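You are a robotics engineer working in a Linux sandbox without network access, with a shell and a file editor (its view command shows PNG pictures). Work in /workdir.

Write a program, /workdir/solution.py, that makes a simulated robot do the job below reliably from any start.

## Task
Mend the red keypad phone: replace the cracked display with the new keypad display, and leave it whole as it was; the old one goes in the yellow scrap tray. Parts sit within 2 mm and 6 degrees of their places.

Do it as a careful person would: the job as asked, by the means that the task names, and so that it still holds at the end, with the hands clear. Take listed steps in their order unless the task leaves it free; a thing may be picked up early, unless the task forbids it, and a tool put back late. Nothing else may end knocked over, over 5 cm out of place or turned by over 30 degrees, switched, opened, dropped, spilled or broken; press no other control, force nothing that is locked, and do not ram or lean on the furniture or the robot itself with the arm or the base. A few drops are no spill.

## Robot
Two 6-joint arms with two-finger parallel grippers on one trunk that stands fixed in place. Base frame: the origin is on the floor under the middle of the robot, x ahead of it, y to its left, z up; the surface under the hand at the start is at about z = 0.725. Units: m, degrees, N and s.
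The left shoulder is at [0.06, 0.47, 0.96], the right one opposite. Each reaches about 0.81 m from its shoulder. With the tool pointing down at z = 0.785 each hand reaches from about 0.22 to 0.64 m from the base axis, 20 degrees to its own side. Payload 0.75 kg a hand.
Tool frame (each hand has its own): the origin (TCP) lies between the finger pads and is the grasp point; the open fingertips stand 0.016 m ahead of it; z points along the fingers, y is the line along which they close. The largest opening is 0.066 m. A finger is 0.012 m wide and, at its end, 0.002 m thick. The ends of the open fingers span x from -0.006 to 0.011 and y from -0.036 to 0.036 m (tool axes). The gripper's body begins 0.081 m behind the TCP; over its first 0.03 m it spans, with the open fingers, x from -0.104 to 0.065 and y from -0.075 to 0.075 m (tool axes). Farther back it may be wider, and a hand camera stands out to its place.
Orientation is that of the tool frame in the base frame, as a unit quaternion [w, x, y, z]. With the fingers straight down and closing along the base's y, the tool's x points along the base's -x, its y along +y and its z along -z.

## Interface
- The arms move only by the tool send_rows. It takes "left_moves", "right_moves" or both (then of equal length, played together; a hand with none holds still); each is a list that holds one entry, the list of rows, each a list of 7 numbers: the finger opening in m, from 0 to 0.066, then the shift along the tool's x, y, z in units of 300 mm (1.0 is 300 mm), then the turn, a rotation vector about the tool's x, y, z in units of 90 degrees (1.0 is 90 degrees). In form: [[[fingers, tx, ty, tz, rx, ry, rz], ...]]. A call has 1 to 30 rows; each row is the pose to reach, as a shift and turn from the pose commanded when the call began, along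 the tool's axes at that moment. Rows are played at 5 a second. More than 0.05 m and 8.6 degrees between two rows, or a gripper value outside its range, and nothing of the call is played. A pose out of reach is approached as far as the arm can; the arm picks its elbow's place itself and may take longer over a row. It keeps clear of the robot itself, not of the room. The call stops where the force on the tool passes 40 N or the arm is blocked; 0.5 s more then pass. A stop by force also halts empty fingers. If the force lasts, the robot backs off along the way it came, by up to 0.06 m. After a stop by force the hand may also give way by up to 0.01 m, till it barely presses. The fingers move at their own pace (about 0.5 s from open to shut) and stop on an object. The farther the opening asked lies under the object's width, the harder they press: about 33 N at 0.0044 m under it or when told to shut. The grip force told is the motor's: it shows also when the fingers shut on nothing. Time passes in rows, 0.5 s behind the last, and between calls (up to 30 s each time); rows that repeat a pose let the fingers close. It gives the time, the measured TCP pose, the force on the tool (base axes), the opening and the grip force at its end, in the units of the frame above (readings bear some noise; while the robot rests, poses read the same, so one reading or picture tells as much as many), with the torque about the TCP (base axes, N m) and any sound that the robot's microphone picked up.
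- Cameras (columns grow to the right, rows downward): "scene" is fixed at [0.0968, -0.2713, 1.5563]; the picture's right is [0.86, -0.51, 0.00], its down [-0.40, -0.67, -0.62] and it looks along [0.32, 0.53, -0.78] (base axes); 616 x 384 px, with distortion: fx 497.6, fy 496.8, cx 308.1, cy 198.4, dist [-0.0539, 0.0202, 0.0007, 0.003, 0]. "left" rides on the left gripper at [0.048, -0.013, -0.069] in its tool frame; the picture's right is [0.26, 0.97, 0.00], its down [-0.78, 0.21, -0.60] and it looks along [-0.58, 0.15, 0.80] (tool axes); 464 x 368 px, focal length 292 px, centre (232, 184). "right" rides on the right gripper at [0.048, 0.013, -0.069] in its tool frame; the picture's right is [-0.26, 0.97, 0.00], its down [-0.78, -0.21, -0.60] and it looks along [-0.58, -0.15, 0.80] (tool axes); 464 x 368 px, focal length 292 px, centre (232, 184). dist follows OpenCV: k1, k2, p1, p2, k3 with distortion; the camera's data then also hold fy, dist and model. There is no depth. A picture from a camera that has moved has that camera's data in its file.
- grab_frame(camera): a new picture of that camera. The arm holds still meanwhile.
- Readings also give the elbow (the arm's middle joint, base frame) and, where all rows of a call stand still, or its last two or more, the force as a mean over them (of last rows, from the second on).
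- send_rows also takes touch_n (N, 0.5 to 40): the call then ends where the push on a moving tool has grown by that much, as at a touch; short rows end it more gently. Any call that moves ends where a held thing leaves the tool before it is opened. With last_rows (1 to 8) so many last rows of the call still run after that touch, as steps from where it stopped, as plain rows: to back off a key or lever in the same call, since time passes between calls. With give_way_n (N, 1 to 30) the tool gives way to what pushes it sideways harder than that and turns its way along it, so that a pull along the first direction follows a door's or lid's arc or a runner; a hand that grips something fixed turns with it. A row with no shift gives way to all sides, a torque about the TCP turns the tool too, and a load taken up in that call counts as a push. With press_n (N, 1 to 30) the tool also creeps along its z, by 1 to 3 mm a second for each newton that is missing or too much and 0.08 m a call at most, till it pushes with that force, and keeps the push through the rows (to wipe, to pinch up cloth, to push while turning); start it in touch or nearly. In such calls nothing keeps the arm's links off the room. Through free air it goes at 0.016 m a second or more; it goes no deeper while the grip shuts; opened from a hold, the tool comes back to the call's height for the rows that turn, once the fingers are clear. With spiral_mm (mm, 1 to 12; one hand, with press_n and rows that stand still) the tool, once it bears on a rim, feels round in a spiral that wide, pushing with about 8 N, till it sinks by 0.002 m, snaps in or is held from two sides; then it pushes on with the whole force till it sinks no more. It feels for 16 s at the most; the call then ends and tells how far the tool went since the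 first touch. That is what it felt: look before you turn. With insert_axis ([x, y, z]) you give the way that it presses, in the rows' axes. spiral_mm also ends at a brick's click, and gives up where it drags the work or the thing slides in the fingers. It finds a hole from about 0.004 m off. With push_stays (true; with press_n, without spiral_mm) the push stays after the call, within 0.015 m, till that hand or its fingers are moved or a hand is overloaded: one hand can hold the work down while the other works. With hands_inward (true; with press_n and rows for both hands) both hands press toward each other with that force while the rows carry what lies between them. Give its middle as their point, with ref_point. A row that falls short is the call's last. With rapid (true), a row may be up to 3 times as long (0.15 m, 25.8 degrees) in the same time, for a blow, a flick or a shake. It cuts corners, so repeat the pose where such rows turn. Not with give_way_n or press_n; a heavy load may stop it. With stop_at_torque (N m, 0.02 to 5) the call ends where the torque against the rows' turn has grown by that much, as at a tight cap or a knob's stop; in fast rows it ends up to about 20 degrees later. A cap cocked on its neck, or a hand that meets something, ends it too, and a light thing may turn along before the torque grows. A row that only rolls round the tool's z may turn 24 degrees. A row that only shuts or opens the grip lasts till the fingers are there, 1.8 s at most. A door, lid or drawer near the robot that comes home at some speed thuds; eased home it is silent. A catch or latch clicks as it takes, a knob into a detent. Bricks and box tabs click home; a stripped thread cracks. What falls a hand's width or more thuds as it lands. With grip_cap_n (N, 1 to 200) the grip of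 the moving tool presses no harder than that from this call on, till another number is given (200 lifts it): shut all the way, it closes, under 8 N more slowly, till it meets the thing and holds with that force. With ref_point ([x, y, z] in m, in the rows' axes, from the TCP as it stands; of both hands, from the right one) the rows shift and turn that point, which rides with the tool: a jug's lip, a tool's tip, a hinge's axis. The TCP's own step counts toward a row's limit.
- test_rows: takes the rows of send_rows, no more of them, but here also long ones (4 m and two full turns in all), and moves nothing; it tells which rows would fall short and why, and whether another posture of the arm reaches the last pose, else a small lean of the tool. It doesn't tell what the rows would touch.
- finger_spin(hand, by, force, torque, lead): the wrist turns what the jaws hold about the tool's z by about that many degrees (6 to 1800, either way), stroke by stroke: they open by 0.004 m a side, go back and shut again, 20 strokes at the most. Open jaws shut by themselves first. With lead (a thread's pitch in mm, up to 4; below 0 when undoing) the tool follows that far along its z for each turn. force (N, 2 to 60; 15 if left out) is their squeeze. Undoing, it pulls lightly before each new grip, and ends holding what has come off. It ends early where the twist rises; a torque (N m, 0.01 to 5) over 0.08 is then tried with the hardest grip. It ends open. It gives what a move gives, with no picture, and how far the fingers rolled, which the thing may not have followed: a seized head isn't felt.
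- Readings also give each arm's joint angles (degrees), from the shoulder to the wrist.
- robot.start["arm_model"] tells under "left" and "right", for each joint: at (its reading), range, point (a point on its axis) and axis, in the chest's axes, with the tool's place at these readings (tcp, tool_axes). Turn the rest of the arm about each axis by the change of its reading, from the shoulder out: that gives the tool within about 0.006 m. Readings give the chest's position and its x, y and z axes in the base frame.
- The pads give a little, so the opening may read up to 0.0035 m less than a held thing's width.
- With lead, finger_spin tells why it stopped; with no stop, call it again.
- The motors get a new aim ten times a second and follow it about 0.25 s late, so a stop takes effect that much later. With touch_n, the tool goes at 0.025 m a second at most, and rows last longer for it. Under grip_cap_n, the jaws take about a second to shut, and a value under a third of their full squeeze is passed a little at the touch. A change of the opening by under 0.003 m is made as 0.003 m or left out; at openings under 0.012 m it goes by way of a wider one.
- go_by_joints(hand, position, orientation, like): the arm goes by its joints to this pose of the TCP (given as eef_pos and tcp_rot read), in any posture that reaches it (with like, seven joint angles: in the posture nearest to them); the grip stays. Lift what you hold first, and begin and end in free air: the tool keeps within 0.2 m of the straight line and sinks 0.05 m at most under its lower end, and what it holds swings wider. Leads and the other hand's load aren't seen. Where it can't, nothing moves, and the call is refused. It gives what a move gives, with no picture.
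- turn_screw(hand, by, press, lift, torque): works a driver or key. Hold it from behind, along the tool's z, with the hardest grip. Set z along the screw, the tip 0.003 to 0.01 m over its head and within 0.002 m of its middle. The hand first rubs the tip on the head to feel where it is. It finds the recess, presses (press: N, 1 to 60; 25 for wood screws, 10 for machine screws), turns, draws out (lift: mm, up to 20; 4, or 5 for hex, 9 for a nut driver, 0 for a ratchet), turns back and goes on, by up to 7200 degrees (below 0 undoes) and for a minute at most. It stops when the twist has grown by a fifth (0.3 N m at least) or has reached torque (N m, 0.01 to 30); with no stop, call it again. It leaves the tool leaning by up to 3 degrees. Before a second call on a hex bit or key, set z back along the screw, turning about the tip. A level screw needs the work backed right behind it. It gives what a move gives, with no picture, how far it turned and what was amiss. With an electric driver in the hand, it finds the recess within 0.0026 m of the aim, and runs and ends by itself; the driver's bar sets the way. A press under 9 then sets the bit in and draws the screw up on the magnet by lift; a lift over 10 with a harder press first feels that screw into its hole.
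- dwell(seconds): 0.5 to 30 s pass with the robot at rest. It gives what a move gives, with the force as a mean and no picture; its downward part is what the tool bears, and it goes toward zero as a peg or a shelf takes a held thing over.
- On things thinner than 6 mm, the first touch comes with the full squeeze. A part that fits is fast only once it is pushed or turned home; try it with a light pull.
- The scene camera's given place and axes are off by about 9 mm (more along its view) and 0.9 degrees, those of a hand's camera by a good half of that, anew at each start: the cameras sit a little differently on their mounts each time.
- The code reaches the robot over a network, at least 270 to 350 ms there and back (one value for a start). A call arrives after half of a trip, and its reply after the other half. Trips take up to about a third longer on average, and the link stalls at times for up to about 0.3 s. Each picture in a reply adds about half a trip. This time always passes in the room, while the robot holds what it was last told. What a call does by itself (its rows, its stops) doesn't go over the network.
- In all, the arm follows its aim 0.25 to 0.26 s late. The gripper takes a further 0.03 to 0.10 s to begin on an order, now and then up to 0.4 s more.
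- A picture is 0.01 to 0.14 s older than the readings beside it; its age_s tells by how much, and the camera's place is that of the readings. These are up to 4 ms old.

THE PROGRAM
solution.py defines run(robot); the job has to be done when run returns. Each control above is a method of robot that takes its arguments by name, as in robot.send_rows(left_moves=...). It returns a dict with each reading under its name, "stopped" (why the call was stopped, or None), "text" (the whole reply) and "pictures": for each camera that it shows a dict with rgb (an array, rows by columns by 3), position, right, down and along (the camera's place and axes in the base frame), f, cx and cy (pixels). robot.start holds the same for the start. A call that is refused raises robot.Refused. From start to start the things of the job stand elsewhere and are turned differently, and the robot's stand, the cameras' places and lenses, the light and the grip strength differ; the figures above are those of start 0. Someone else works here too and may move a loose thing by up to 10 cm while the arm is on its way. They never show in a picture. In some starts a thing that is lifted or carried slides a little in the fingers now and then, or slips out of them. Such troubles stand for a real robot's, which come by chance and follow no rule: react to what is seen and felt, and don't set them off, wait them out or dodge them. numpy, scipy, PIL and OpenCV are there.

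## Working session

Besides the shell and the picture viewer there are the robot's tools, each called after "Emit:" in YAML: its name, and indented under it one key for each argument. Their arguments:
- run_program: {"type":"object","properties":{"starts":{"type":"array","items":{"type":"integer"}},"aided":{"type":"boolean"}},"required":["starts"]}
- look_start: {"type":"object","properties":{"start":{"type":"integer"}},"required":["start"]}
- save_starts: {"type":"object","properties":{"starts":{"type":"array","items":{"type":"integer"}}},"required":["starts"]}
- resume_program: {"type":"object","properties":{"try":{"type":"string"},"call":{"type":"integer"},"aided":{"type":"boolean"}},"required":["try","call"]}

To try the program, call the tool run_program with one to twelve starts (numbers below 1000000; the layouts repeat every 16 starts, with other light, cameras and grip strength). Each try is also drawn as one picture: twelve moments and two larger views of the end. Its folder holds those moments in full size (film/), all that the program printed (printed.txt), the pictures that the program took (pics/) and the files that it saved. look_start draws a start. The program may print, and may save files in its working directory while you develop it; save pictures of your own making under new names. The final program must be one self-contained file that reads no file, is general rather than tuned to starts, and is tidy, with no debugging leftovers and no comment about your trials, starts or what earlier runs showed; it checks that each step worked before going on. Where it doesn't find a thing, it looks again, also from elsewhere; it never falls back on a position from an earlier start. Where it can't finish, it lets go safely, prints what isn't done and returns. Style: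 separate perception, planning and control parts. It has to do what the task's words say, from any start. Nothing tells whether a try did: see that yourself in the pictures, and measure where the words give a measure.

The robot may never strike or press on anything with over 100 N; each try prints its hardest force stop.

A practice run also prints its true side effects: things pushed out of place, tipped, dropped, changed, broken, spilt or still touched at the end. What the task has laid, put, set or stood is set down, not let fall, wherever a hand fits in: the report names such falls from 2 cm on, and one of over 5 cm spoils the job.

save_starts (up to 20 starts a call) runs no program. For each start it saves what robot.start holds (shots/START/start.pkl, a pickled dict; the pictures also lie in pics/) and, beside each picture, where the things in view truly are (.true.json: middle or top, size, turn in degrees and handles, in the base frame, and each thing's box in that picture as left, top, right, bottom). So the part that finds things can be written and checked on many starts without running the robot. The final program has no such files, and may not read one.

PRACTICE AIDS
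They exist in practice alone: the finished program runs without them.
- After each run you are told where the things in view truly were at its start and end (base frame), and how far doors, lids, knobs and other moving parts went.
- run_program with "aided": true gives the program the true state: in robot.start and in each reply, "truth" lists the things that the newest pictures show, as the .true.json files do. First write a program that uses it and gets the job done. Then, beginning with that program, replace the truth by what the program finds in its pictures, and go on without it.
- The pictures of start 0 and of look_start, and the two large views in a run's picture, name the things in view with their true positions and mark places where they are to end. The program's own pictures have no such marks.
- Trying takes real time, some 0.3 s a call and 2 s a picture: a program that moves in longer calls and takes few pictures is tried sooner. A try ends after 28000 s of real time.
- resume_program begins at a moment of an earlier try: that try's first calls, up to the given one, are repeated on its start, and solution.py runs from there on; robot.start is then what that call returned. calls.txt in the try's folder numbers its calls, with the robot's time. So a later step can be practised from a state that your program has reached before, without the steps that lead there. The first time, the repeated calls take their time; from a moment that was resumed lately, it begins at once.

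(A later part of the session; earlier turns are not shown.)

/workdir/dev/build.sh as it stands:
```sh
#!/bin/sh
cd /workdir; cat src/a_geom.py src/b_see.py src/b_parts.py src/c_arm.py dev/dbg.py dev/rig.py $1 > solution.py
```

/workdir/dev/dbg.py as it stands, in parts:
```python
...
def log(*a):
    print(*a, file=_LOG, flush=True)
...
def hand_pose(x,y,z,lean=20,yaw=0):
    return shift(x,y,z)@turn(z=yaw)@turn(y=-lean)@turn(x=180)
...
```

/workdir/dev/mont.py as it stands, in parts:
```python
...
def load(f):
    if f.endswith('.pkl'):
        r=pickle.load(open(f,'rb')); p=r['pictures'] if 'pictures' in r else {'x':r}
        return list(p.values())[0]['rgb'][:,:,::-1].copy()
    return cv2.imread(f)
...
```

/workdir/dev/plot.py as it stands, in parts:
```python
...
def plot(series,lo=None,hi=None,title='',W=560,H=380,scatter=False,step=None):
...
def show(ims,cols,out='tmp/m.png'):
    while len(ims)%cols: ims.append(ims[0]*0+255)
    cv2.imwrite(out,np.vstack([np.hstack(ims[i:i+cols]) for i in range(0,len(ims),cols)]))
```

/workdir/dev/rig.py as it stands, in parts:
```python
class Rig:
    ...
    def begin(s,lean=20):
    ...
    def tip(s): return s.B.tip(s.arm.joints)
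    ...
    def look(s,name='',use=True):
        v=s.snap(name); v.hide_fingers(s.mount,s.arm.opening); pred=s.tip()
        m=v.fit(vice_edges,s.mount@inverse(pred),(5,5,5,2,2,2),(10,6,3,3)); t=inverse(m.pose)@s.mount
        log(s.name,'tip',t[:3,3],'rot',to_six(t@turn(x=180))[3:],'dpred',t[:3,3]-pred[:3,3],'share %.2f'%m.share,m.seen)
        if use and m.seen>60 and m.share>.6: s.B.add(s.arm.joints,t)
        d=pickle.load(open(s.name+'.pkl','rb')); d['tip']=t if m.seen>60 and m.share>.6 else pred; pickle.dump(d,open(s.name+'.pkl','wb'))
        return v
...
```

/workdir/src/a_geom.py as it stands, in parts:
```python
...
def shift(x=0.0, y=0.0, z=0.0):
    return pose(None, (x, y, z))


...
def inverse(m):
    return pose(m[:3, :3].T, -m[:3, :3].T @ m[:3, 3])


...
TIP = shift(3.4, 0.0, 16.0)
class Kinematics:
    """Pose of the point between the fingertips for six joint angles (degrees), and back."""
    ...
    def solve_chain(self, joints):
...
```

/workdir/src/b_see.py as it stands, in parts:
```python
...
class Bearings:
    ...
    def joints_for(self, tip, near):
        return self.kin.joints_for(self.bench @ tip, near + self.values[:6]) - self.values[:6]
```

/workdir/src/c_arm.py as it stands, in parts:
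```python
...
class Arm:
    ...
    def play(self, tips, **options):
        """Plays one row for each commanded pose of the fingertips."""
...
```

```bash
cd /workdir
cat > dev/e19.py <<'E'
def run(robot):
    R=Rig(robot,'left'); R.begin(); A=R.arm; A.grip=0
    R.go(hand_pose(0,0,70,12)); R.look()
    R.go(hand_pose(0,140,60,12)); R.go(hand_pose(0,140,10,12)); R.go(hand_pose(0,140,3,12))
    base=A.command; out=[]
    def go(d):
        A.play([shift(*d)@base]*3); c=A.kin.joints_for(A.command,A.joints)
        out.append((c,A.joints.copy(),A.force,np.array(A.reply['left_moment']),A.tip.copy(),A.sag.copy()))
        log(d,'tip',A.tip[:3,3]-base[:3,3],'c-q',c+A.sag-A.joints,'F',A.force,A.reply['left_moment'])
    for z in (0,-3,-6,-8,-10,-12,-15,-18): go((0,0,z))
    for d in ((4,0),(8,0),(12,0),(4,0),(-4,0),(-8,0),(-12,0),(0,0),(0,4),(0,8),(0,12),(0,4),(0,-4),(0,-8),(0,-12),(0,0)): go((*d,-18))
    for z in (-15,-12,-9,-6,-3,0,3,6,9): go((0,0,z))
    pickle.dump(out,open('out.pkl','wb')); log(A.sag,A.slack)
E
dev/build.sh dev/e19.py
```

```text
(no output)
```

Emit:
run_program:
  starts: [3]
  aided: true

```text
start 3: the program ran to its end; ended at 60 s after 41 calls; force stops 1, the hardest at 48 N; side effects: none; picture: runs/022_start3/film.png
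truly, at the start (base frame, m): new keypad display middle [0.367, 0.075, 0.738], turned -90.0 degrees; grey keypad middle [0.342, 0.17, 0.763], turned -90.0 degrees; keypad phone body middle [0.37, 0.17, 0.753], turned -90.0 degrees; steel display bezel middle [0.391, 0.17, 0.76], turned -90.0 degrees; red front cover middle [0.37, 0.17, 0.76], turned -90.0 degrees; cracked display middle [0.391, 0.17, 0.758], turned -90.0 degrees; scrap top [0.345, -0.014, 0.733], turned -102.0 degrees; yellow scrap tray middle [0.345, -0.014, 0.74], turned -102.0 degrees; phone vice middle [0.37, 0.17, 0.742], turned -90.0 degrees; green repair mat middle [0.37, 0.17, 0.73], turned -90.0 degrees; spare battery middle [0.55, 0.265, 0.727], turned -84.0 degrees; charger switch middle [0.525, -0.15, 0.747], turned to -12.0 degrees (shut -12.0, open 12.0); red screwdriver middle [0.57, 0.013, 0.732], turned -86.0 degrees; stand rest middle [0.653, 0.592, 0.764], turned to 0.0 degrees (shut -15.0, open 30.0); battery charger middle [0.57, -0.12, 0.737], turned -90.0 degrees; spare battery middle [0.562, 0.18, 0.727], turned -93.0 degrees
truly, at the end (base frame, m): new keypad display middle [0.368, 0.075, 0.738], turned -90.0 degrees; grey keypad middle [0.343, 0.17, 0.763], turned -90.0 degrees; keypad phone body middle [0.371, 0.17, 0.753], turned -90.0 degrees; steel display bezel middle [0.392, 0.17, 0.76], turned -90.0 degrees; red front cover middle [0.371, 0.17, 0.76], turned -90.0 degrees; cracked display middle [0.392, 0.17, 0.758], turned -90.0 degrees; scrap top [0.345, -0.014, 0.733], turned -102.0 degrees; green repair mat middle [0.371, 0.17, 0.73], turned -90.0 degrees; phone vice middle [0.371, 0.17, 0.742], turned -90.0 degrees; spare battery middle [0.55, 0.265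, 0.727], turned -84.0 degrees; spare battery middle [0.562, 0.18, 0.727], turned -93.0 degrees; spare battery middle [0.574, 0.095, 0.727], turned -88.0 degrees; yellow cleaning sponge middle [0.665, 0.215, 0.733]; yellow scrap tray middle [0.345, -0.014, 0.74], turned -102.0 degrees; red screwdriver middle [0.57, 0.013, 0.732], turned -86.0 degrees; charger switch middle [0.525, -0.15, 0.747], turned to -12.0 degrees (shut -12.0, open 12.0)
truly, parts that move: charger switch turns from -12 (shut) to 12 (open) degrees: -12 at the start, -12 to -12 on the way, -12 at the end; stand rest turns from -15 (shut) to 30 (open) degrees: 0 at the start, 0 to 0 on the way, 0 at the end
```

```bash
cd /workdir && cut -c1-200 runs/022_start3/log.txt; cat > tmp/j2.py <<'E'
exec(open('/workdir/dev/off.py').read()); exec(open('dev/plot.py').read())
K=Kinematics(pickle.load(open('shots/3/start.pkl','rb')),'left')
o=pickle.load(open('runs/022_start3/out.pkl','rb')); T=[];D=[]
for c,q,F,M,tip,sag in o:
    m,J=K.solve_chain(q); r=(m[:3,3]-(m@inverse(TIP))[:3,3])/1000
    T.append(-(np.degrees(J[:3].T)/1000@F+J[3:].T@(M-np.cross(r,F)))); D.append(c+sag-q)
T=np.array(T);D=np.array(D)
show([plot([(D[:,j],T[:,j])],title='j%d tau vs deg'%(j+1)) for j in range(6)],3)
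E
python3 tmp/j2.py
```

```text
mount [ 3.37 -0.89 -3.3   0.18  0.12  0.33] 0.954954954954955 [0.13 0.08 0.22 0.28 0.28 0.18]
first 0.7118547931587735 1.0 187
v002_ tip [-4.23  2.4  64.79] rot [  0.38 -11.58  -0.17] dpred [-0.07 -0.02 -0.18] share 1.00 65
(0, 0, 0) tip [-5.08  1.94 -5.07] c-q [-0.13 -0.03  0.11  0.26 -0.04 -0.38] F [-0.7 -0.5 -0.5] [-0.05, -0.03, 0.0]
(0, 0, -3) tip [-4.12  0.53 -5.54] c-q [-0.13  0.39  0.12 -0.5  -0.01  0.47] F [-0.3 -0.7  0.5] [0.01, 0.01, -0.01]
(0, 0, -6) tip [-3.82  0.42 -7.54] c-q [-0.11  0.56  0.17 -1.01 -0.19  1.13] F [-3.4  0.6  8.1] [0.06, 0.11, 0.01]
(0, 0, -8) tip [-3.69  0.43 -7.82] c-q [-0.15  0.9   0.1  -1.06 -0.39  1.06] F [-8.   1.3 15.6] [0.13, 0.19, 0.01]
(0, 0, -10) tip [-3.63  0.33 -7.99] c-q [-0.24  1.27 -0.05 -0.64 -0.47  0.7 ] F [-8.   2.5 19.9] [0.17, 0.22, 0.01]
(0, 0, -12) tip [-3.4   0.26 -8.08] c-q [-0.34  1.62 -0.06 -0.66 -0.84  0.67] F [-11.5   4.5  27.8] [0.22, 0.29, 0.04]
(0, 0, -15) tip [-3.24  0.15 -8.25] c-q [-0.42  2.18 -0.23 -0.66 -1.07  0.75] F [-15.1   4.9  35.9] [0.22, 0.33, 0.11]
(0, 0, -18) tip [-3.44  0.48 -7.75] c-q [-0.46  2.89 -0.32 -2.   -1.7   2.11] F [-2.5  1.9  6. ] [0.01, -0.01, -0.05]
(4, 0, -18) tip [-3.08  0.2  -7.57] c-q [-0.88  3.15 -0.83 -1.2  -1.73  1.01] F [-4.3  1.9  3.5] [-0.01, 0.01, 0.0]
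(8, 0, -18) tip [-2.16  0.04 -7.31] c-q [-1.19  3.35 -1.08 -1.51 -2.09  1.26] F [-7.8  2.2  7.5] [-0.02, 0.06, 0.01]
(12, 0, -18) tip [ 5.36 -0.24 -6.65] c-q [-0.81  3.28 -0.91 -0.81 -1.53  0.45] F [-2.3  0.2  1.2] [0.02, 0.06, 0.05]
(4, 0, -18) tip [ 5.05  0.2  -7.3 ] c-q [ 0.03  2.68  0.15 -1.98 -1.39  2.43] F [ 1.6 -1.5  3.7] [0.07, 0.04, 0.03]
(-4, 0, -18) tip [ 0.54  0.71 -7.06] c-q [ 0.36  2.56  0.47 -1.74 -1.27  2.09] F [ 5.6 -0.5  1. ] [0.04, -0.05, 0.02]
(-8, 0, -18) tip [-3.16  1.01 -7.36] c-q [ 0.44  2.51  0.49 -1.98 -1.22  2.41] F [ 4.5 -0.9  1.1] [0.0, -0.01, -0.02]
(-12, 0, -18) tip [-6.86  1.01 -7.36] c-q [ 0.48  2.52  0.54 -2.41 -1.25  2.88] F [ 5.4 -1.6  1.5] [0.03, -0.02, 0.03]
(0, 0, -18) tip [-5.64 -0.51 -7.05] c-q [-0.65  3.2  -0.77 -2.27 -1.32  2.14] F [-3.4  0.8  2.5] [-0.06, -0.05, 0.02]
(0, 4, -18) tip [-4.34  1.51 -7.05] c-q [-0.89  3.01 -0.26 -2.7  -1.73  2.48] F [-0.2  0.3  0.9] [0.07, 0.09, 0.02]
(0, 8, -18) tip [-2.08  3.99 -7.02] c-q [-0.93  2.81  0.12 -2.46 -1.71  2.1 ] F [ 0.7 -1.9  0.6] [0.01, 0.04, 0.04]
(0, 12, -18) tip [-2.46  4.69 -7.5 ] c-q [-1.39  2.66  0.24 -2.24 -1.47  1.75] F [ 0.4 -3.2  3.4] [0.02, 0.02, 0.09]
(0, 4, -18) tip [-2.71  4.73 -7.23] c-q [-0.26  3.01 -0.4  -2.28 -1.45  2.44] F [-0.1  0.2  1.7] [-0.03, -0.02, -0.01]
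(0, -4, -18) tip [-2.54  4.03 -7.75] c-q [ 0.62  3.13 -0.91 -1.14 -1.49  1.4 ] F [-1.9  5.1  5.6] [0.02, 0.0, -0.03]
(0, -8, -18) tip [-2.38  4.02 -7.97] c-q [ 1.11  3.2  -1.12 -0.94 -1.63  1.71] F [-4.9  7.8  9.9] [0.03, 0.0, -0.04]
(0, -12, -18) tip [-1.78  0.5  -7.57] c-q [ 1.07  3.2  -0.98 -0.68 -1.99  1.23] F [-2.7  6.7  7.7] [0.14, 0.02, -0.06]
(0, 0, -18) tip [-1.53 -3.53 -7.49] c-q [-0.82  2.69  0.01 -1.07 -1.31  0.71] F [ 0.3 -1.8  5.1] [0.03, 0.06, 0.09]
(0, 0, -15) tip [-1.98 -3.45 -7.12] c-q [-0.74  2.2   0.11 -1.05 -1.03  0.94] F [ 2.9 -2.4 -0.6] [-0.06, -0.05, -0.01]
(0, 0, -12) tip [-4.3  -1.26 -6.38] c-q [-0.65  1.95 -0.07 -1.17 -1.16  1.13] F [ 0.7 -0.8 -2.8] [-0.04, -0.03, 0.01]
(0, 0, -9) tip [-4.31 -0.74 -3.38] c-q [-0.63  1.96 -0.08 -0.84 -1.25  0.95] F [ 1.2 -2.2 -2.6] [-0.04, -0.03, 0.0]
(0, 0, -6) tip [-4.5  -0.72 -0.28] c-q [-0.67  1.99 -0.09 -0.62 -1.29  0.48] F [ 2.  -1.6 -3.9] [-0.01, -0.04, 0.01]
(0, 0, -3) tip [-4.53 -0.2   1.8 ] c-q [-0.6   1.81 -0.02 -0.55 -1.33  0.59] F [ 1.1 -0.9 -2.9] [-0.03, 0.0, -0.03]
(0, 0, 0) tip [-4.2  -0.51  5.92] c-q [-0.61  2.01 -0.03 -0.5  -1.37  0.31] F [ 1.1 -1.  -3.7] [0.0, -0.02, 0.0]
(0, 0, 3) tip [-4.3  -0.22  8.62] c-q [-0.57  1.97 -0.08 -0.35 -1.28  0.31] F [ 1.5 -1.4 -2.5] [0.0, -0.02, -0.02]
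(0, 0, 6) tip [-4.96  0.24 10.99] c-q [-0.61  1.86  0.01 -0.42 -1.58  0.36] F [ 0.8 -0.3 -3. ] [-0.06, -0.07, -0.01]
(0, 0, 9) tip [-5.09  0.55 14.17] c-q [-0.54  1.91  0.04 -0.74 -1.72  0.63] F [ 0.1 -0.8 -3.1] [-0.02, -0.02, 0.0]
[ 0.18  0.65  0.37 -0.17  0.2   0.33] [0.38 0.6  0.49 0.29 0.24 0.49]
```

View /workdir/tmp/m.png

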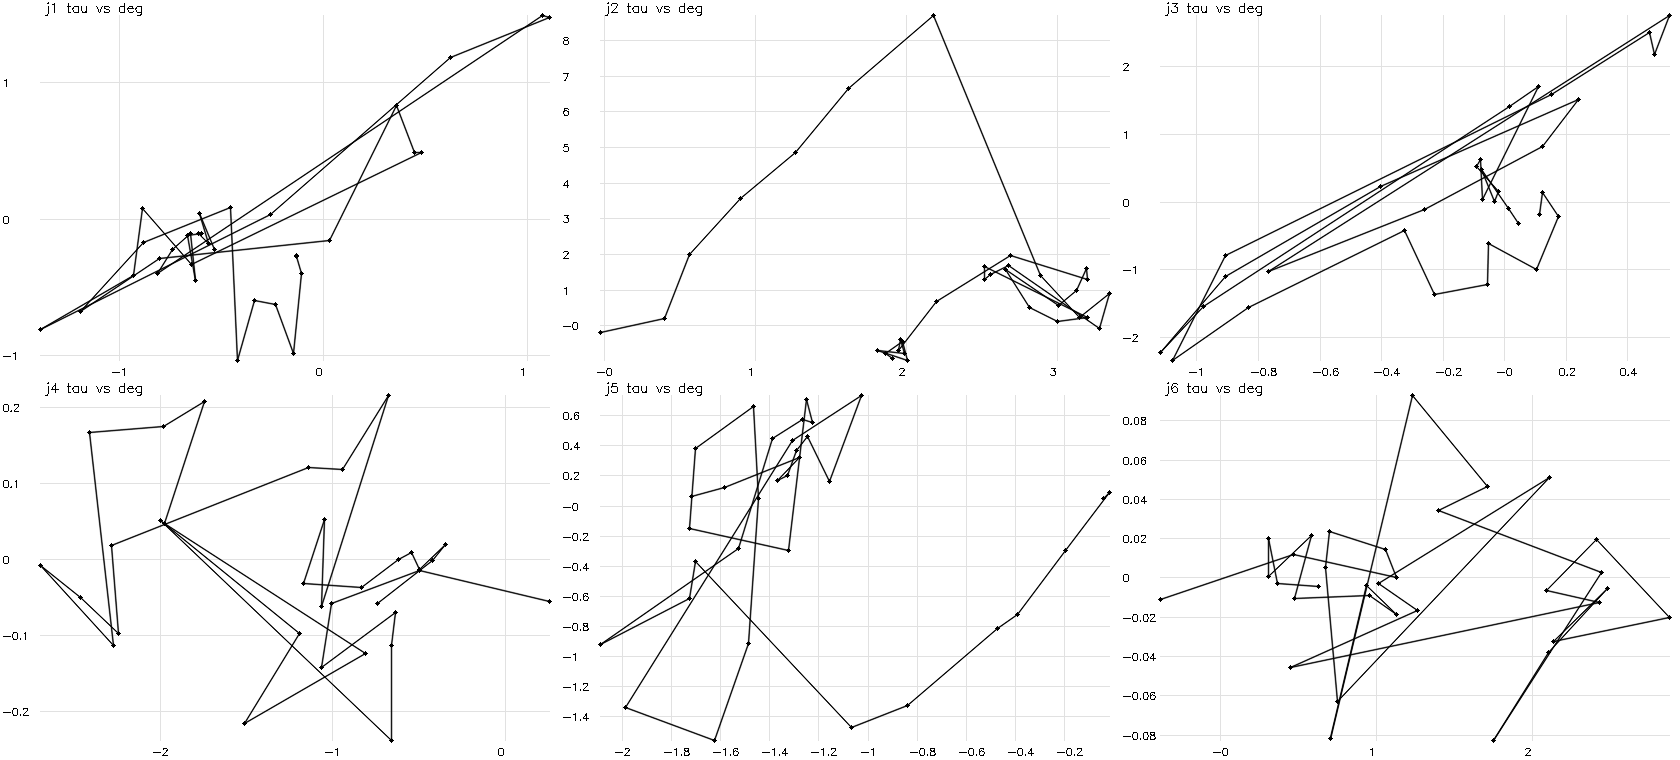

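```bash
cd /workdir && ls -la . src dev
```

```text
.:
total 76
drwxr-xr-x  9 agent agent  4096 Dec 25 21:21 .
drwxr-xr-x 22 root  root   4096 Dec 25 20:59 ..
drwxr-xr-x  2 agent agent  4096 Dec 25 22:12 dev
drwxr-xr-x  2 agent agent  4096 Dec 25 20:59 pics
drwxr-xr-x 24 agent agent  4096 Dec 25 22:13 runs
drwxr-xr-x 18 agent agent  4096 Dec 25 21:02 shots
-rw-r--r--  1 agent agent 29437 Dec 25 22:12 solution.py
drwxr-xr-x  2 agent agent  4096 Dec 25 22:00 src
drwxr-xr-x  3 agent agent  4096 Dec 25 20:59 start0
drwxr-xr-x  2 agent agent  4096 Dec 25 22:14 tmp

dev:
total 128
drwxr-xr-x 2 agent agent 4096 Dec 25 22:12 .
drwxr-xr-x 9 agent agent 4096 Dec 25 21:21 ..
-rw-r--r-- 1 agent agent 2235 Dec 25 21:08 base.py
-rwxr-xr-x 1 agent agent  121 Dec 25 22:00 build.sh
-rw-r--r-- 1 agent agent 1537 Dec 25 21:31 dbg.py
-rw-r--r-- 1 agent agent 1157 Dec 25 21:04 e1.py
-rw-r--r-- 1 agent agent  375 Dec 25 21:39 e10.py
-rw-r--r-- 1 agent agent  468 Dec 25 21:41 e11.py
-rw-r--r-- 1 agent agent  780 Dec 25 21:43 e12.py
-rw-r--r-- 1 agent agent  379 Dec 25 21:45 e13.py
-rw-r--r-- 1 agent agent  670 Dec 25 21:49 e14.py
-rw-r--r-- 1 agent agent 1109 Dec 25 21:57 e15.py
-rw-r--r-- 1 agent agent  636 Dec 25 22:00 e16.py
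-rw-r--r-- 1 agent agent  747 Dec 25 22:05 e17.py
-rw-r--r-- 1 agent agent  615 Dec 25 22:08 e18.py
-rw-r--r-- 1 agent agent  834 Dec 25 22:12 e19.py
-rw-r--r-- 1 agent agent 1682 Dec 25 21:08 e2.py
-rw-r--r-- 1 agent agent  432 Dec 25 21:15 e3.py
-rw-r--r-- 1 agent agent  993 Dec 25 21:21 e4.py
-rw-r--r-- 1 agent agent  825 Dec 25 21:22 e5.py
-rw-r--r-- 1 agent agent  649 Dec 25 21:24 e6.py
-rw-r--r-- 1 agent agent  422 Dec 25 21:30 e7.py
-rw-r--r-- 1 agent agent  361 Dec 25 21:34 e8.py
-rw-r--r-- 1 agent agent  778 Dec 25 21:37 e9.py
-rw-r--r-- 1 agent agent 2000 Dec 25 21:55 geo.py
-rw-r--r-- 1 agent agent 1429 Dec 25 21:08 kin.py
-rw-r--r-- 1 agent agent 1020 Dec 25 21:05 mont.py
-rw-r--r-- 1 agent agent 1577 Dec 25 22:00 off.py
-rw-r--r-- 1 agent agent 1478 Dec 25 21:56 plot.py
-rw-r--r-- 1 agent agent 6438 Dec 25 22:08 rig.py
-rw-r--r-- 1 agent agent 3144 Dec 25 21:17 vis.py

src:
total 32
drwxr-xr-x 2 agent agent  4096 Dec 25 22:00 .
drwxr-xr-x 9 agent agent  4096 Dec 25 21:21 ..
-rw-r--r-- 1 agent agent  3853 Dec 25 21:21 a_geom.py
-rw-r--r-- 1 agent agent  1995 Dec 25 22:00 b_parts.py
-rw-r--r-- 1 agent agent 11335 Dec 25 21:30 b_see.py
-rw-r--r-- 1 agent agent  3445 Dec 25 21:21 c_arm.py
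```

```bash
cd /workdir && cat src/a_geom.py src/b_see.py
```

```text
import cv2
import numpy as np
from scipy.spatial.transform import Rotation


# ---------------------------------------------------------------- geometry

def pose(rotation=None, position=(0.0, 0.0, 0.0)):
    m = np.eye(4)
    if rotation is not None:
        m[:3, :3] = rotation
    m[:3, 3] = position
    return m


def shift(x=0.0, y=0.0, z=0.0):
    return pose(None, (x, y, z))


def rotation_of(vector):
    return cv2.Rodrigues(np.array(vector, float))[0]


def vector_of(rotation):
    return Rotation.from_matrix(rotation).as_rotvec()


def turn(x=0.0, y=0.0, z=0.0):
    """A pure turn, given as a rotation vector in degrees."""
    return pose(rotation_of(np.radians([x, y, z])))


def inverse(m):
    return pose(m[:3, :3].T, -m[:3, :3].T @ m[:3, 3])


def to_pose(six):
    """Shift (mm) and rotation vector (degrees) as a pose."""
    return pose(rotation_of(np.radians(six[3:])), six[:3])


def to_six(m):
    return np.r_[m[:3, 3], np.degrees(vector_of(m[:3, :3]))]


def apply(m, points):
    return np.asarray(points, float) @ m[:3, :3].T + m[:3, 3]


def square_up(matrix):
    u, _, vt = np.linalg.svd(matrix)
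    return u @ vt


def unit(v):
    return v / np.linalg.norm(v, axis=-1, keepdims=True)


def heading(m):
    return np.degrees(np.arctan2(m[1, 0], m[0, 0]))


def slant(m):
    return np.degrees(np.arccos(np.clip(m[2, 2], -1, 1)))


def least_squares(residuals, x, rounds=6):
    x = np.array(x, float)
    for _ in range(rounds):
        r = residuals(x)
        jac = np.array([(residuals(x + 1e-4 * e) - r) / 1e-4 for e in np.eye(len(x))]).T
        step = np.linalg.lstsq(jac, -r, rcond=None)[0]
        x += step
        if np.abs(step).max() < 1e-3:
            break
    return x


TIP = shift(3.4, 0.0, 16.0)


class Kinematics:
    """Pose of the point between the fingertips for six joint angles (degrees), and back."""

    def __init__(self, start, hand):
        model = start["arm_model"][hand]
        self.moving = [i for i, axis in enumerate(model["axis"]) if np.linalg.norm(axis) > 0.5]
        chest = np.array(start["chest position"])
        self.rest = np.array(model["at"])[self.moving]
        self.range = np.array(model["range"])[self.moving]
        self.points = (np.array(model["point"])[self.moving] + chest) * 1000
        self.axes = unit(np.array(model["axis"])[self.moving])
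        self.tip = pose(square_up(np.array(model["tool_axes"]).T), (model["tcp"] + chest) * 1000) @ TIP
        self.shoulder = self.points[1]
        self.wrist = apply(inverse(self.tip), self.points[4])
        self.span = np.linalg.norm(self.points[2] - self.shoulder) + np.linalg.norm(self.points[4] - self.points[2])

    def solve_chain(self, joints):
        m, axes, points = np.eye(4), [], []
        for axis, point, angle in zip(self.axes, self.points, np.radians(joints - self.rest)):
            axes.append(m[:3, :3] @ axis)
            points.append(apply(m, point))
            r = rotation_of(axis * angle)
            m = m @ pose(r, point - r @ point)
        m = m @ self.tip
        axes = np.array(axes)
        return m, np.vstack([np.radians(np.cross(axes, m[:3, 3] - np.array(points))).T, axes.T])

    def forward(self, joints):
        return self.solve_chain(joints)[0]

    def joints_for(self, target, near):
        joints = np.array(near, float)
        for _ in range(60):
            m, jac = self.solve_chain(joints)
            miss = np.r_[target[:3, 3] - m[:3, 3], np.degrees(vector_of(target[:3, :3] @ m[:3, :3].T))]
            if np.abs(miss).max() < 1e-4:
                break
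            step = np.linalg.solve(jac.T @ jac + 1e-4 * np.eye(6), jac.T @ miss)
            joints += step * min(1.0, 12.0 / np.abs(step).max())
        return joints

    def spare_reach(self, target):
        return self.span - np.linalg.norm(apply(target, self.wrist) - self.shoulder)


# -------------------------------------------------------------- perception

BRIGHT = np.array([1.0, 1.0, 1.0]) / 3
BLUE_ON_GREEN = np.array([0.0, -1.0, 1.0])
RED = np.array([1.0, -0.5, -0.5])
NOT_GREEN = np.array([0.7, -1.0, 0.3])


class Edges:
    """Sample points of a thing's edges. Across each, toward the inside, the colour rises along `tint`."""

    def __init__(self, points, along, outward, tint):
        self.points = np.array(points, float)
        self.along, self.outward, self.tint = (
            np.array(np.broadcast_to(a, self.points.shape), float) for a in (along, outward, tint))

    def __add__(self, other):
        return Edges(*(np.vstack([a, b]) for a, b in zip(self.fields(), other.fields())))

    def fields(self):
        return self.points, self.along, self.outward, self.tint

    def where(self, keep):
        return Edges(*(a[keep] for a in self.fields()))

    def moved(self, m):
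        r = m[:3, :3].T
        return Edges(apply(m, self.points), self.along @ r, self.outward @ r, self.tint)


def rounded_rectangle(x0, x1, half_width, radius=1.0, spacing=1.5):
    """Points round a rectangle that is centred on the x axis, with their outward normals."""
    corners = np.array([(x1 - radius, half_width - radius), (x0 + radius, half_width - radius),
                        (x0 + radius, radius - half_width), (x1 - radius, radius - half_width)])
    points, normals = [], []
    for k, corner in enumerate(corners):
        count = int(radius * np.pi / 2 / spacing) if radius > 2 else 0
        for angle in (k + (np.arange(count) + 0.5) / max(count, 1)) * np.pi / 2:
            normals.append((np.cos(angle), np.sin(angle)))
            points.append(corner + radius * np.array(normals[-1]))
        side = corners[(k + 1) % 4] - corner
        normal = np.round([np.cos((k + 1) * np.pi / 2), np.sin((k + 1) * np.pi / 2)])
        count = max(2, int(np.linalg.norm(side) / spacing))
        for t in (np.arange(count) + 0.5) / count:
            normals.append(normal)
            points.append(corner + t * side + radius * normal)
    return np.array(points), np.array(normals)


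def contour(shape, top, tint, bottom=None, eye=None):
    """Edges of an outline at the height `top`; with `bottom`, the prism's silhouette as seen from `eye`."""
    points, normals = shape
    z = np.full(len(points), float(top))
    if bottom is not None:
        z[((eye[:2] - points) * normals).sum(1) > 0] = bottom
    outward = np.c_[normals, np.zeros(len(points))]
    return Edges(np.c_[points, z], np.cross((0, 0, 1.0), outward), outward, tint)


def finger_edges(opening):
    edges = None
    back = np.linspace(2, 34, 24)[:, None]
    for side in (-1, 1):
        y = side * (opening / 2 - 0.1)
        far, near = np.array([-0.357, side * 0.1, -1]), np.array([0.207, side * 0.427, -1])
        end = np.linspace(-3.4, 3.4, 10)[:, None] * (1, 0, 0) + (0, y, 0)
        finger = (Edges(end, (1, 0, 0), (0, 0, 1), -BRIGHT)
                  + Edges((-4.86, y, 0) + back * far, far, (-1, 0, 0), -BRIGHT)
                  + Edges((4.86, y + side * 2.25, 0) + back * near, near, (1, 0, 0), -BRIGHT))
        edges = finger if edges is None else edges + finger
    return edges


def finger_corners(opening, side):
    y = opening / 2
    corners = [(x + slope * t, side * (y + depth + lean * t), -t)
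               for t in (0, 55) for x, slope in ((-4.9, -0.36), (4.9, 0.21)) for depth, lean in ((0, 0.1), (2.3, 0.43))]
    return np.array(corners)


class Match:
    """A fitted pose (thing to camera), and how much of the thing's outline bears it out."""

    def __init__(self, found, seen, share, spread):
        self.pose, self.seen, self.share, self.spread = found, seen, share, spread


class View:
    """One picture of a hand camera."""

    def __init__(self, picture):
        self.rgb = picture["rgb"]
        self.image = cv2.GaussianBlur(self.rgb.astype(np.float32), (0, 0), 0.7)
        self.focal = picture["f"]
        self.centre = np.array([picture["cx"], picture["cy"]]) - 0.5
        self.hidden = np.ones(self.rgb.shape[:2], np.uint8)
        self.hidden[3:-3, 3:-3] = 0

    def project(self, points):
        return points[..., :2] / np.maximum(points[..., 2:], 1.0) * self.focal + self.centre

    @staticmethod
    def sample(image, pixels, kind=cv2.INTER_LINEAR):
        grid = pixels.reshape(len(pixels), -1, 2).astype(np.float32)
        values = cv2.remap(image, grid, None, kind, borderMode=cv2.BORDER_REPLICATE)
        return values.reshape(pixels.shape[:-1] + image.shape[2:])

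    def shadow_of(self, points, margin=3):
        mask = np.zeros_like(self.hidden)
        hull = cv2.convexHull(np.clip(self.project(points), -4000, 4000).round().astype(np.int32))
        cv2.fillConvexPoly(mask, hull, 1)
        return cv2.dilate(mask, np.ones((2 * margin + 1, 2 * margin + 1)))

    def hide_fingers(self, mount, opening):
        for side in (-1, 1):
            self.hidden |= self.shadow_of(apply(mount, finger_corners(opening, side)))

    def normals(self, edges):
        """Pixels of edges given in the camera's frame, and their outward normals in the picture."""
        pixels = self.project(edges.points)
        along = unit(self.project(edges.points + 0.1 * edges.along) - pixels)
        normals = along[:, ::-1] * (1, -1)
        outward = self.project(edges.points + 0.1 * edges.outward) - pixels
        return pixels, normals * np.where((normals * outward).sum(1) < 0, -1, 1)[:, None]

    def search(self, edges, reach, hidden, weakest=7.0):
        """For each edge point: how far outward the picture's edge lies, if one is found within `reach`."""
        pixels, normals = self.normals(edges)
        spots = np.arange(-reach - 1, reach + 1.01, 0.25)
        lines = pixels[:, None] + spots[:, None] * normals[:, None]
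        profile = (self.sample(self.image, lines) * edges.tint[:, None]).sum(2)
        blocked = self.sample(hidden, lines[:, 4:-4], cv2.INTER_NEAREST) > 0
        spots, drop = spots[4:-4], np.where(blocked, 0, profile[:, :-8] - profile[:, 8:])
        best = (drop * (1 - 0.4 * (spots / reach) ** 2)).argmax(1)
        peak = drop[np.arange(len(drop)), best]
        weight = np.clip(drop - 0.7 * peak[:, None], 0, None) * (np.abs(spots - spots[best][:, None]) < 2)
        offset = (weight * spots).sum(1) / (weight.sum(1) + 1e-9)
        middle = len(spots) // 2
        seen = ~blocked[:, max(middle - 6, 0):middle + 7].any(1)
        found = seen & (peak > weakest) & (best > 0) & (best < len(spots) - 1)
        return pixels + offset[:, None] * normals, normals, seen, found

    def fit(self, model, guess, sigma, reaches=(8, 5, 3, 3), hidden=None, start=None):
        """Fits model(eye) to the picture. `sigma` tells how far (mm, degrees, in the thing's axes) `guess` may be off."""
        hidden = self.hidden if hidden is None else self.hidden | hidden
        m = guess if start is None else start
        prior = np.diag(1 / np.array(sigma, float) ** 2)
        for reach in reaches:
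            edges = model(inverse(m)[:3, 3])
            targets, normals, seen, found = self.search(edges.moved(m), reach, hidden)
            scale = max(0.45, reach / 6)
            for _ in range(5):
                points = apply(m, edges.points)
                miss = ((self.project(points) - targets) * normals).sum(1)
                slope = np.c_[normals, -(normals * points[:, :2]).sum(1) / points[:, 2]] * self.focal / points[:, 2:]
                slope = slope @ m[:3, :3]
                jac = np.c_[slope, np.radians(np.cross(edges.points, slope))]
                weight = found / (1 + (miss / scale) ** 2) / (3 * scale) ** 2
                info = jac.T @ (jac * weight[:, None]) + prior
                m = m @ to_pose(-np.linalg.solve(info, jac.T @ (weight * miss) + prior @ to_six(inverse(guess) @ m)))
        good = found & (np.abs(miss) < 0.9)
        self.last = (edges, m, seen, found, miss)
        return Match(m, int(good.sum()), good.sum() / max(seen.sum(), 1), np.sqrt(np.diag(np.linalg.inv(info))))

    def contrast(self, edges, poses, width):
        """How well the edges stand out at each of many poses, forgiving a miss of about `width` pixels."""
        image = cv2.GaussianBlur(self.image, (0, 0), width * 0.7)
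        _, normals = self.normals(edges.moved(poses[len(poses) // 2]))
        pixels = self.project(np.einsum("kij,nj->kni", poses[:, :3, :3], edges.points) + poses[:, None, :3, 3])
        drop = ((self.sample(image, pixels - width * normals) - self.sample(image, pixels + width * normals))
                * edges.tint).sum(2)
        return (np.tanh(drop / 25) * (self.sample(self.hidden, pixels, cv2.INTER_NEAREST) == 0)).mean(1)

    def scan(self, model, guess, spans, spacing, width=2.0):
        """The best of a grid of shifts (x, y, z in the thing's axes) round `guess`, with its contrast."""
        axes = [np.arange(-int(s / spacing), int(s / spacing) + 1) * spacing for s in spans]
        shifts = np.stack(np.meshgrid(*axes, indexing="ij"), -1).reshape(-1, 3)
        poses = np.repeat(guess[None], len(shifts), 0)
        poses[:, :3, 3] += shifts @ guess[:3, :3].T
        scores = self.contrast(model(inverse(guess)[:3, 3]), poses, width)
        return poses[scores.argmax()], scores.max()


def camera_pose(picture):
    return pose(square_up(np.array([picture["right"], picture["down"], picture["along"]]).T),
                np.array(picture["position"]) * 1000)


def find_mount(view, nominal, opening):
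    """Pose of the fingertips in the camera's frame, from the fingers' own outline."""
    edges = finger_edges(opening)
    start, _ = view.scan(lambda eye: edges, nominal, (14, 12, 16), 1.5, 3.0)
    return view.fit(lambda eye: edges, nominal, (6, 6, 8, 0.4, 0.4, 0.4), (10, 6, 4, 3, 3), start=start)


VICE_SHAPE = rounded_rectangle(-79.8, 79.8, 41.85, 6.3, 2.0)


def vice_edges(eye):
    return contour(VICE_SHAPE, 11.5, BLUE_ON_GREEN, 0.0, eye)


class Bearings:
    """Where the fingertips truly are on the bench (origin: on the mat under the phone's middle).

    The joints read wrong by nearly constant angles. These and the bench's place are fitted
    to all sightings of the vice; what the last sighting leaves over is carried along.
    """

    def __init__(self, kin, bench):
        self.kin, self.first = kin, bench
        self.values = np.zeros(12)
        self.bench = bench
        self.sightings = []

    def add(self, joints, tip):
        self.sightings = [s for s in self.sightings if np.abs(s[0] - joints).max() > 3][-14:] + [(joints, tip)]
        loose = np.array([1.2, 1.0, 1.0, 1.0, 3.0, 3.0, 20, 20, 4, 0.4, 0.4, 4])

        def residuals(x):
            into = inverse(self.first @ to_pose(x[6:]))
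            misses = [to_six(inverse(t) @ into @ self.kin.forward(q + x[:6])) / (0.8, 0.8, 0.8, 0.2, 0.2, 0.2)
                      for q, t in self.sightings]
            return np.r_[np.concatenate(misses), x / loose]

        self.values = least_squares(residuals, self.values, 3)
        self.bench = self.kin.forward(joints + self.values[:6]) @ inverse(tip)

    def tip(self, joints):
        return inverse(self.bench) @ self.kin.forward(joints + self.values[:6])

    def joints_for(self, tip, near):
        return self.kin.joints_for(self.bench @ tip, near + self.values[:6]) - self.values[:6]
```

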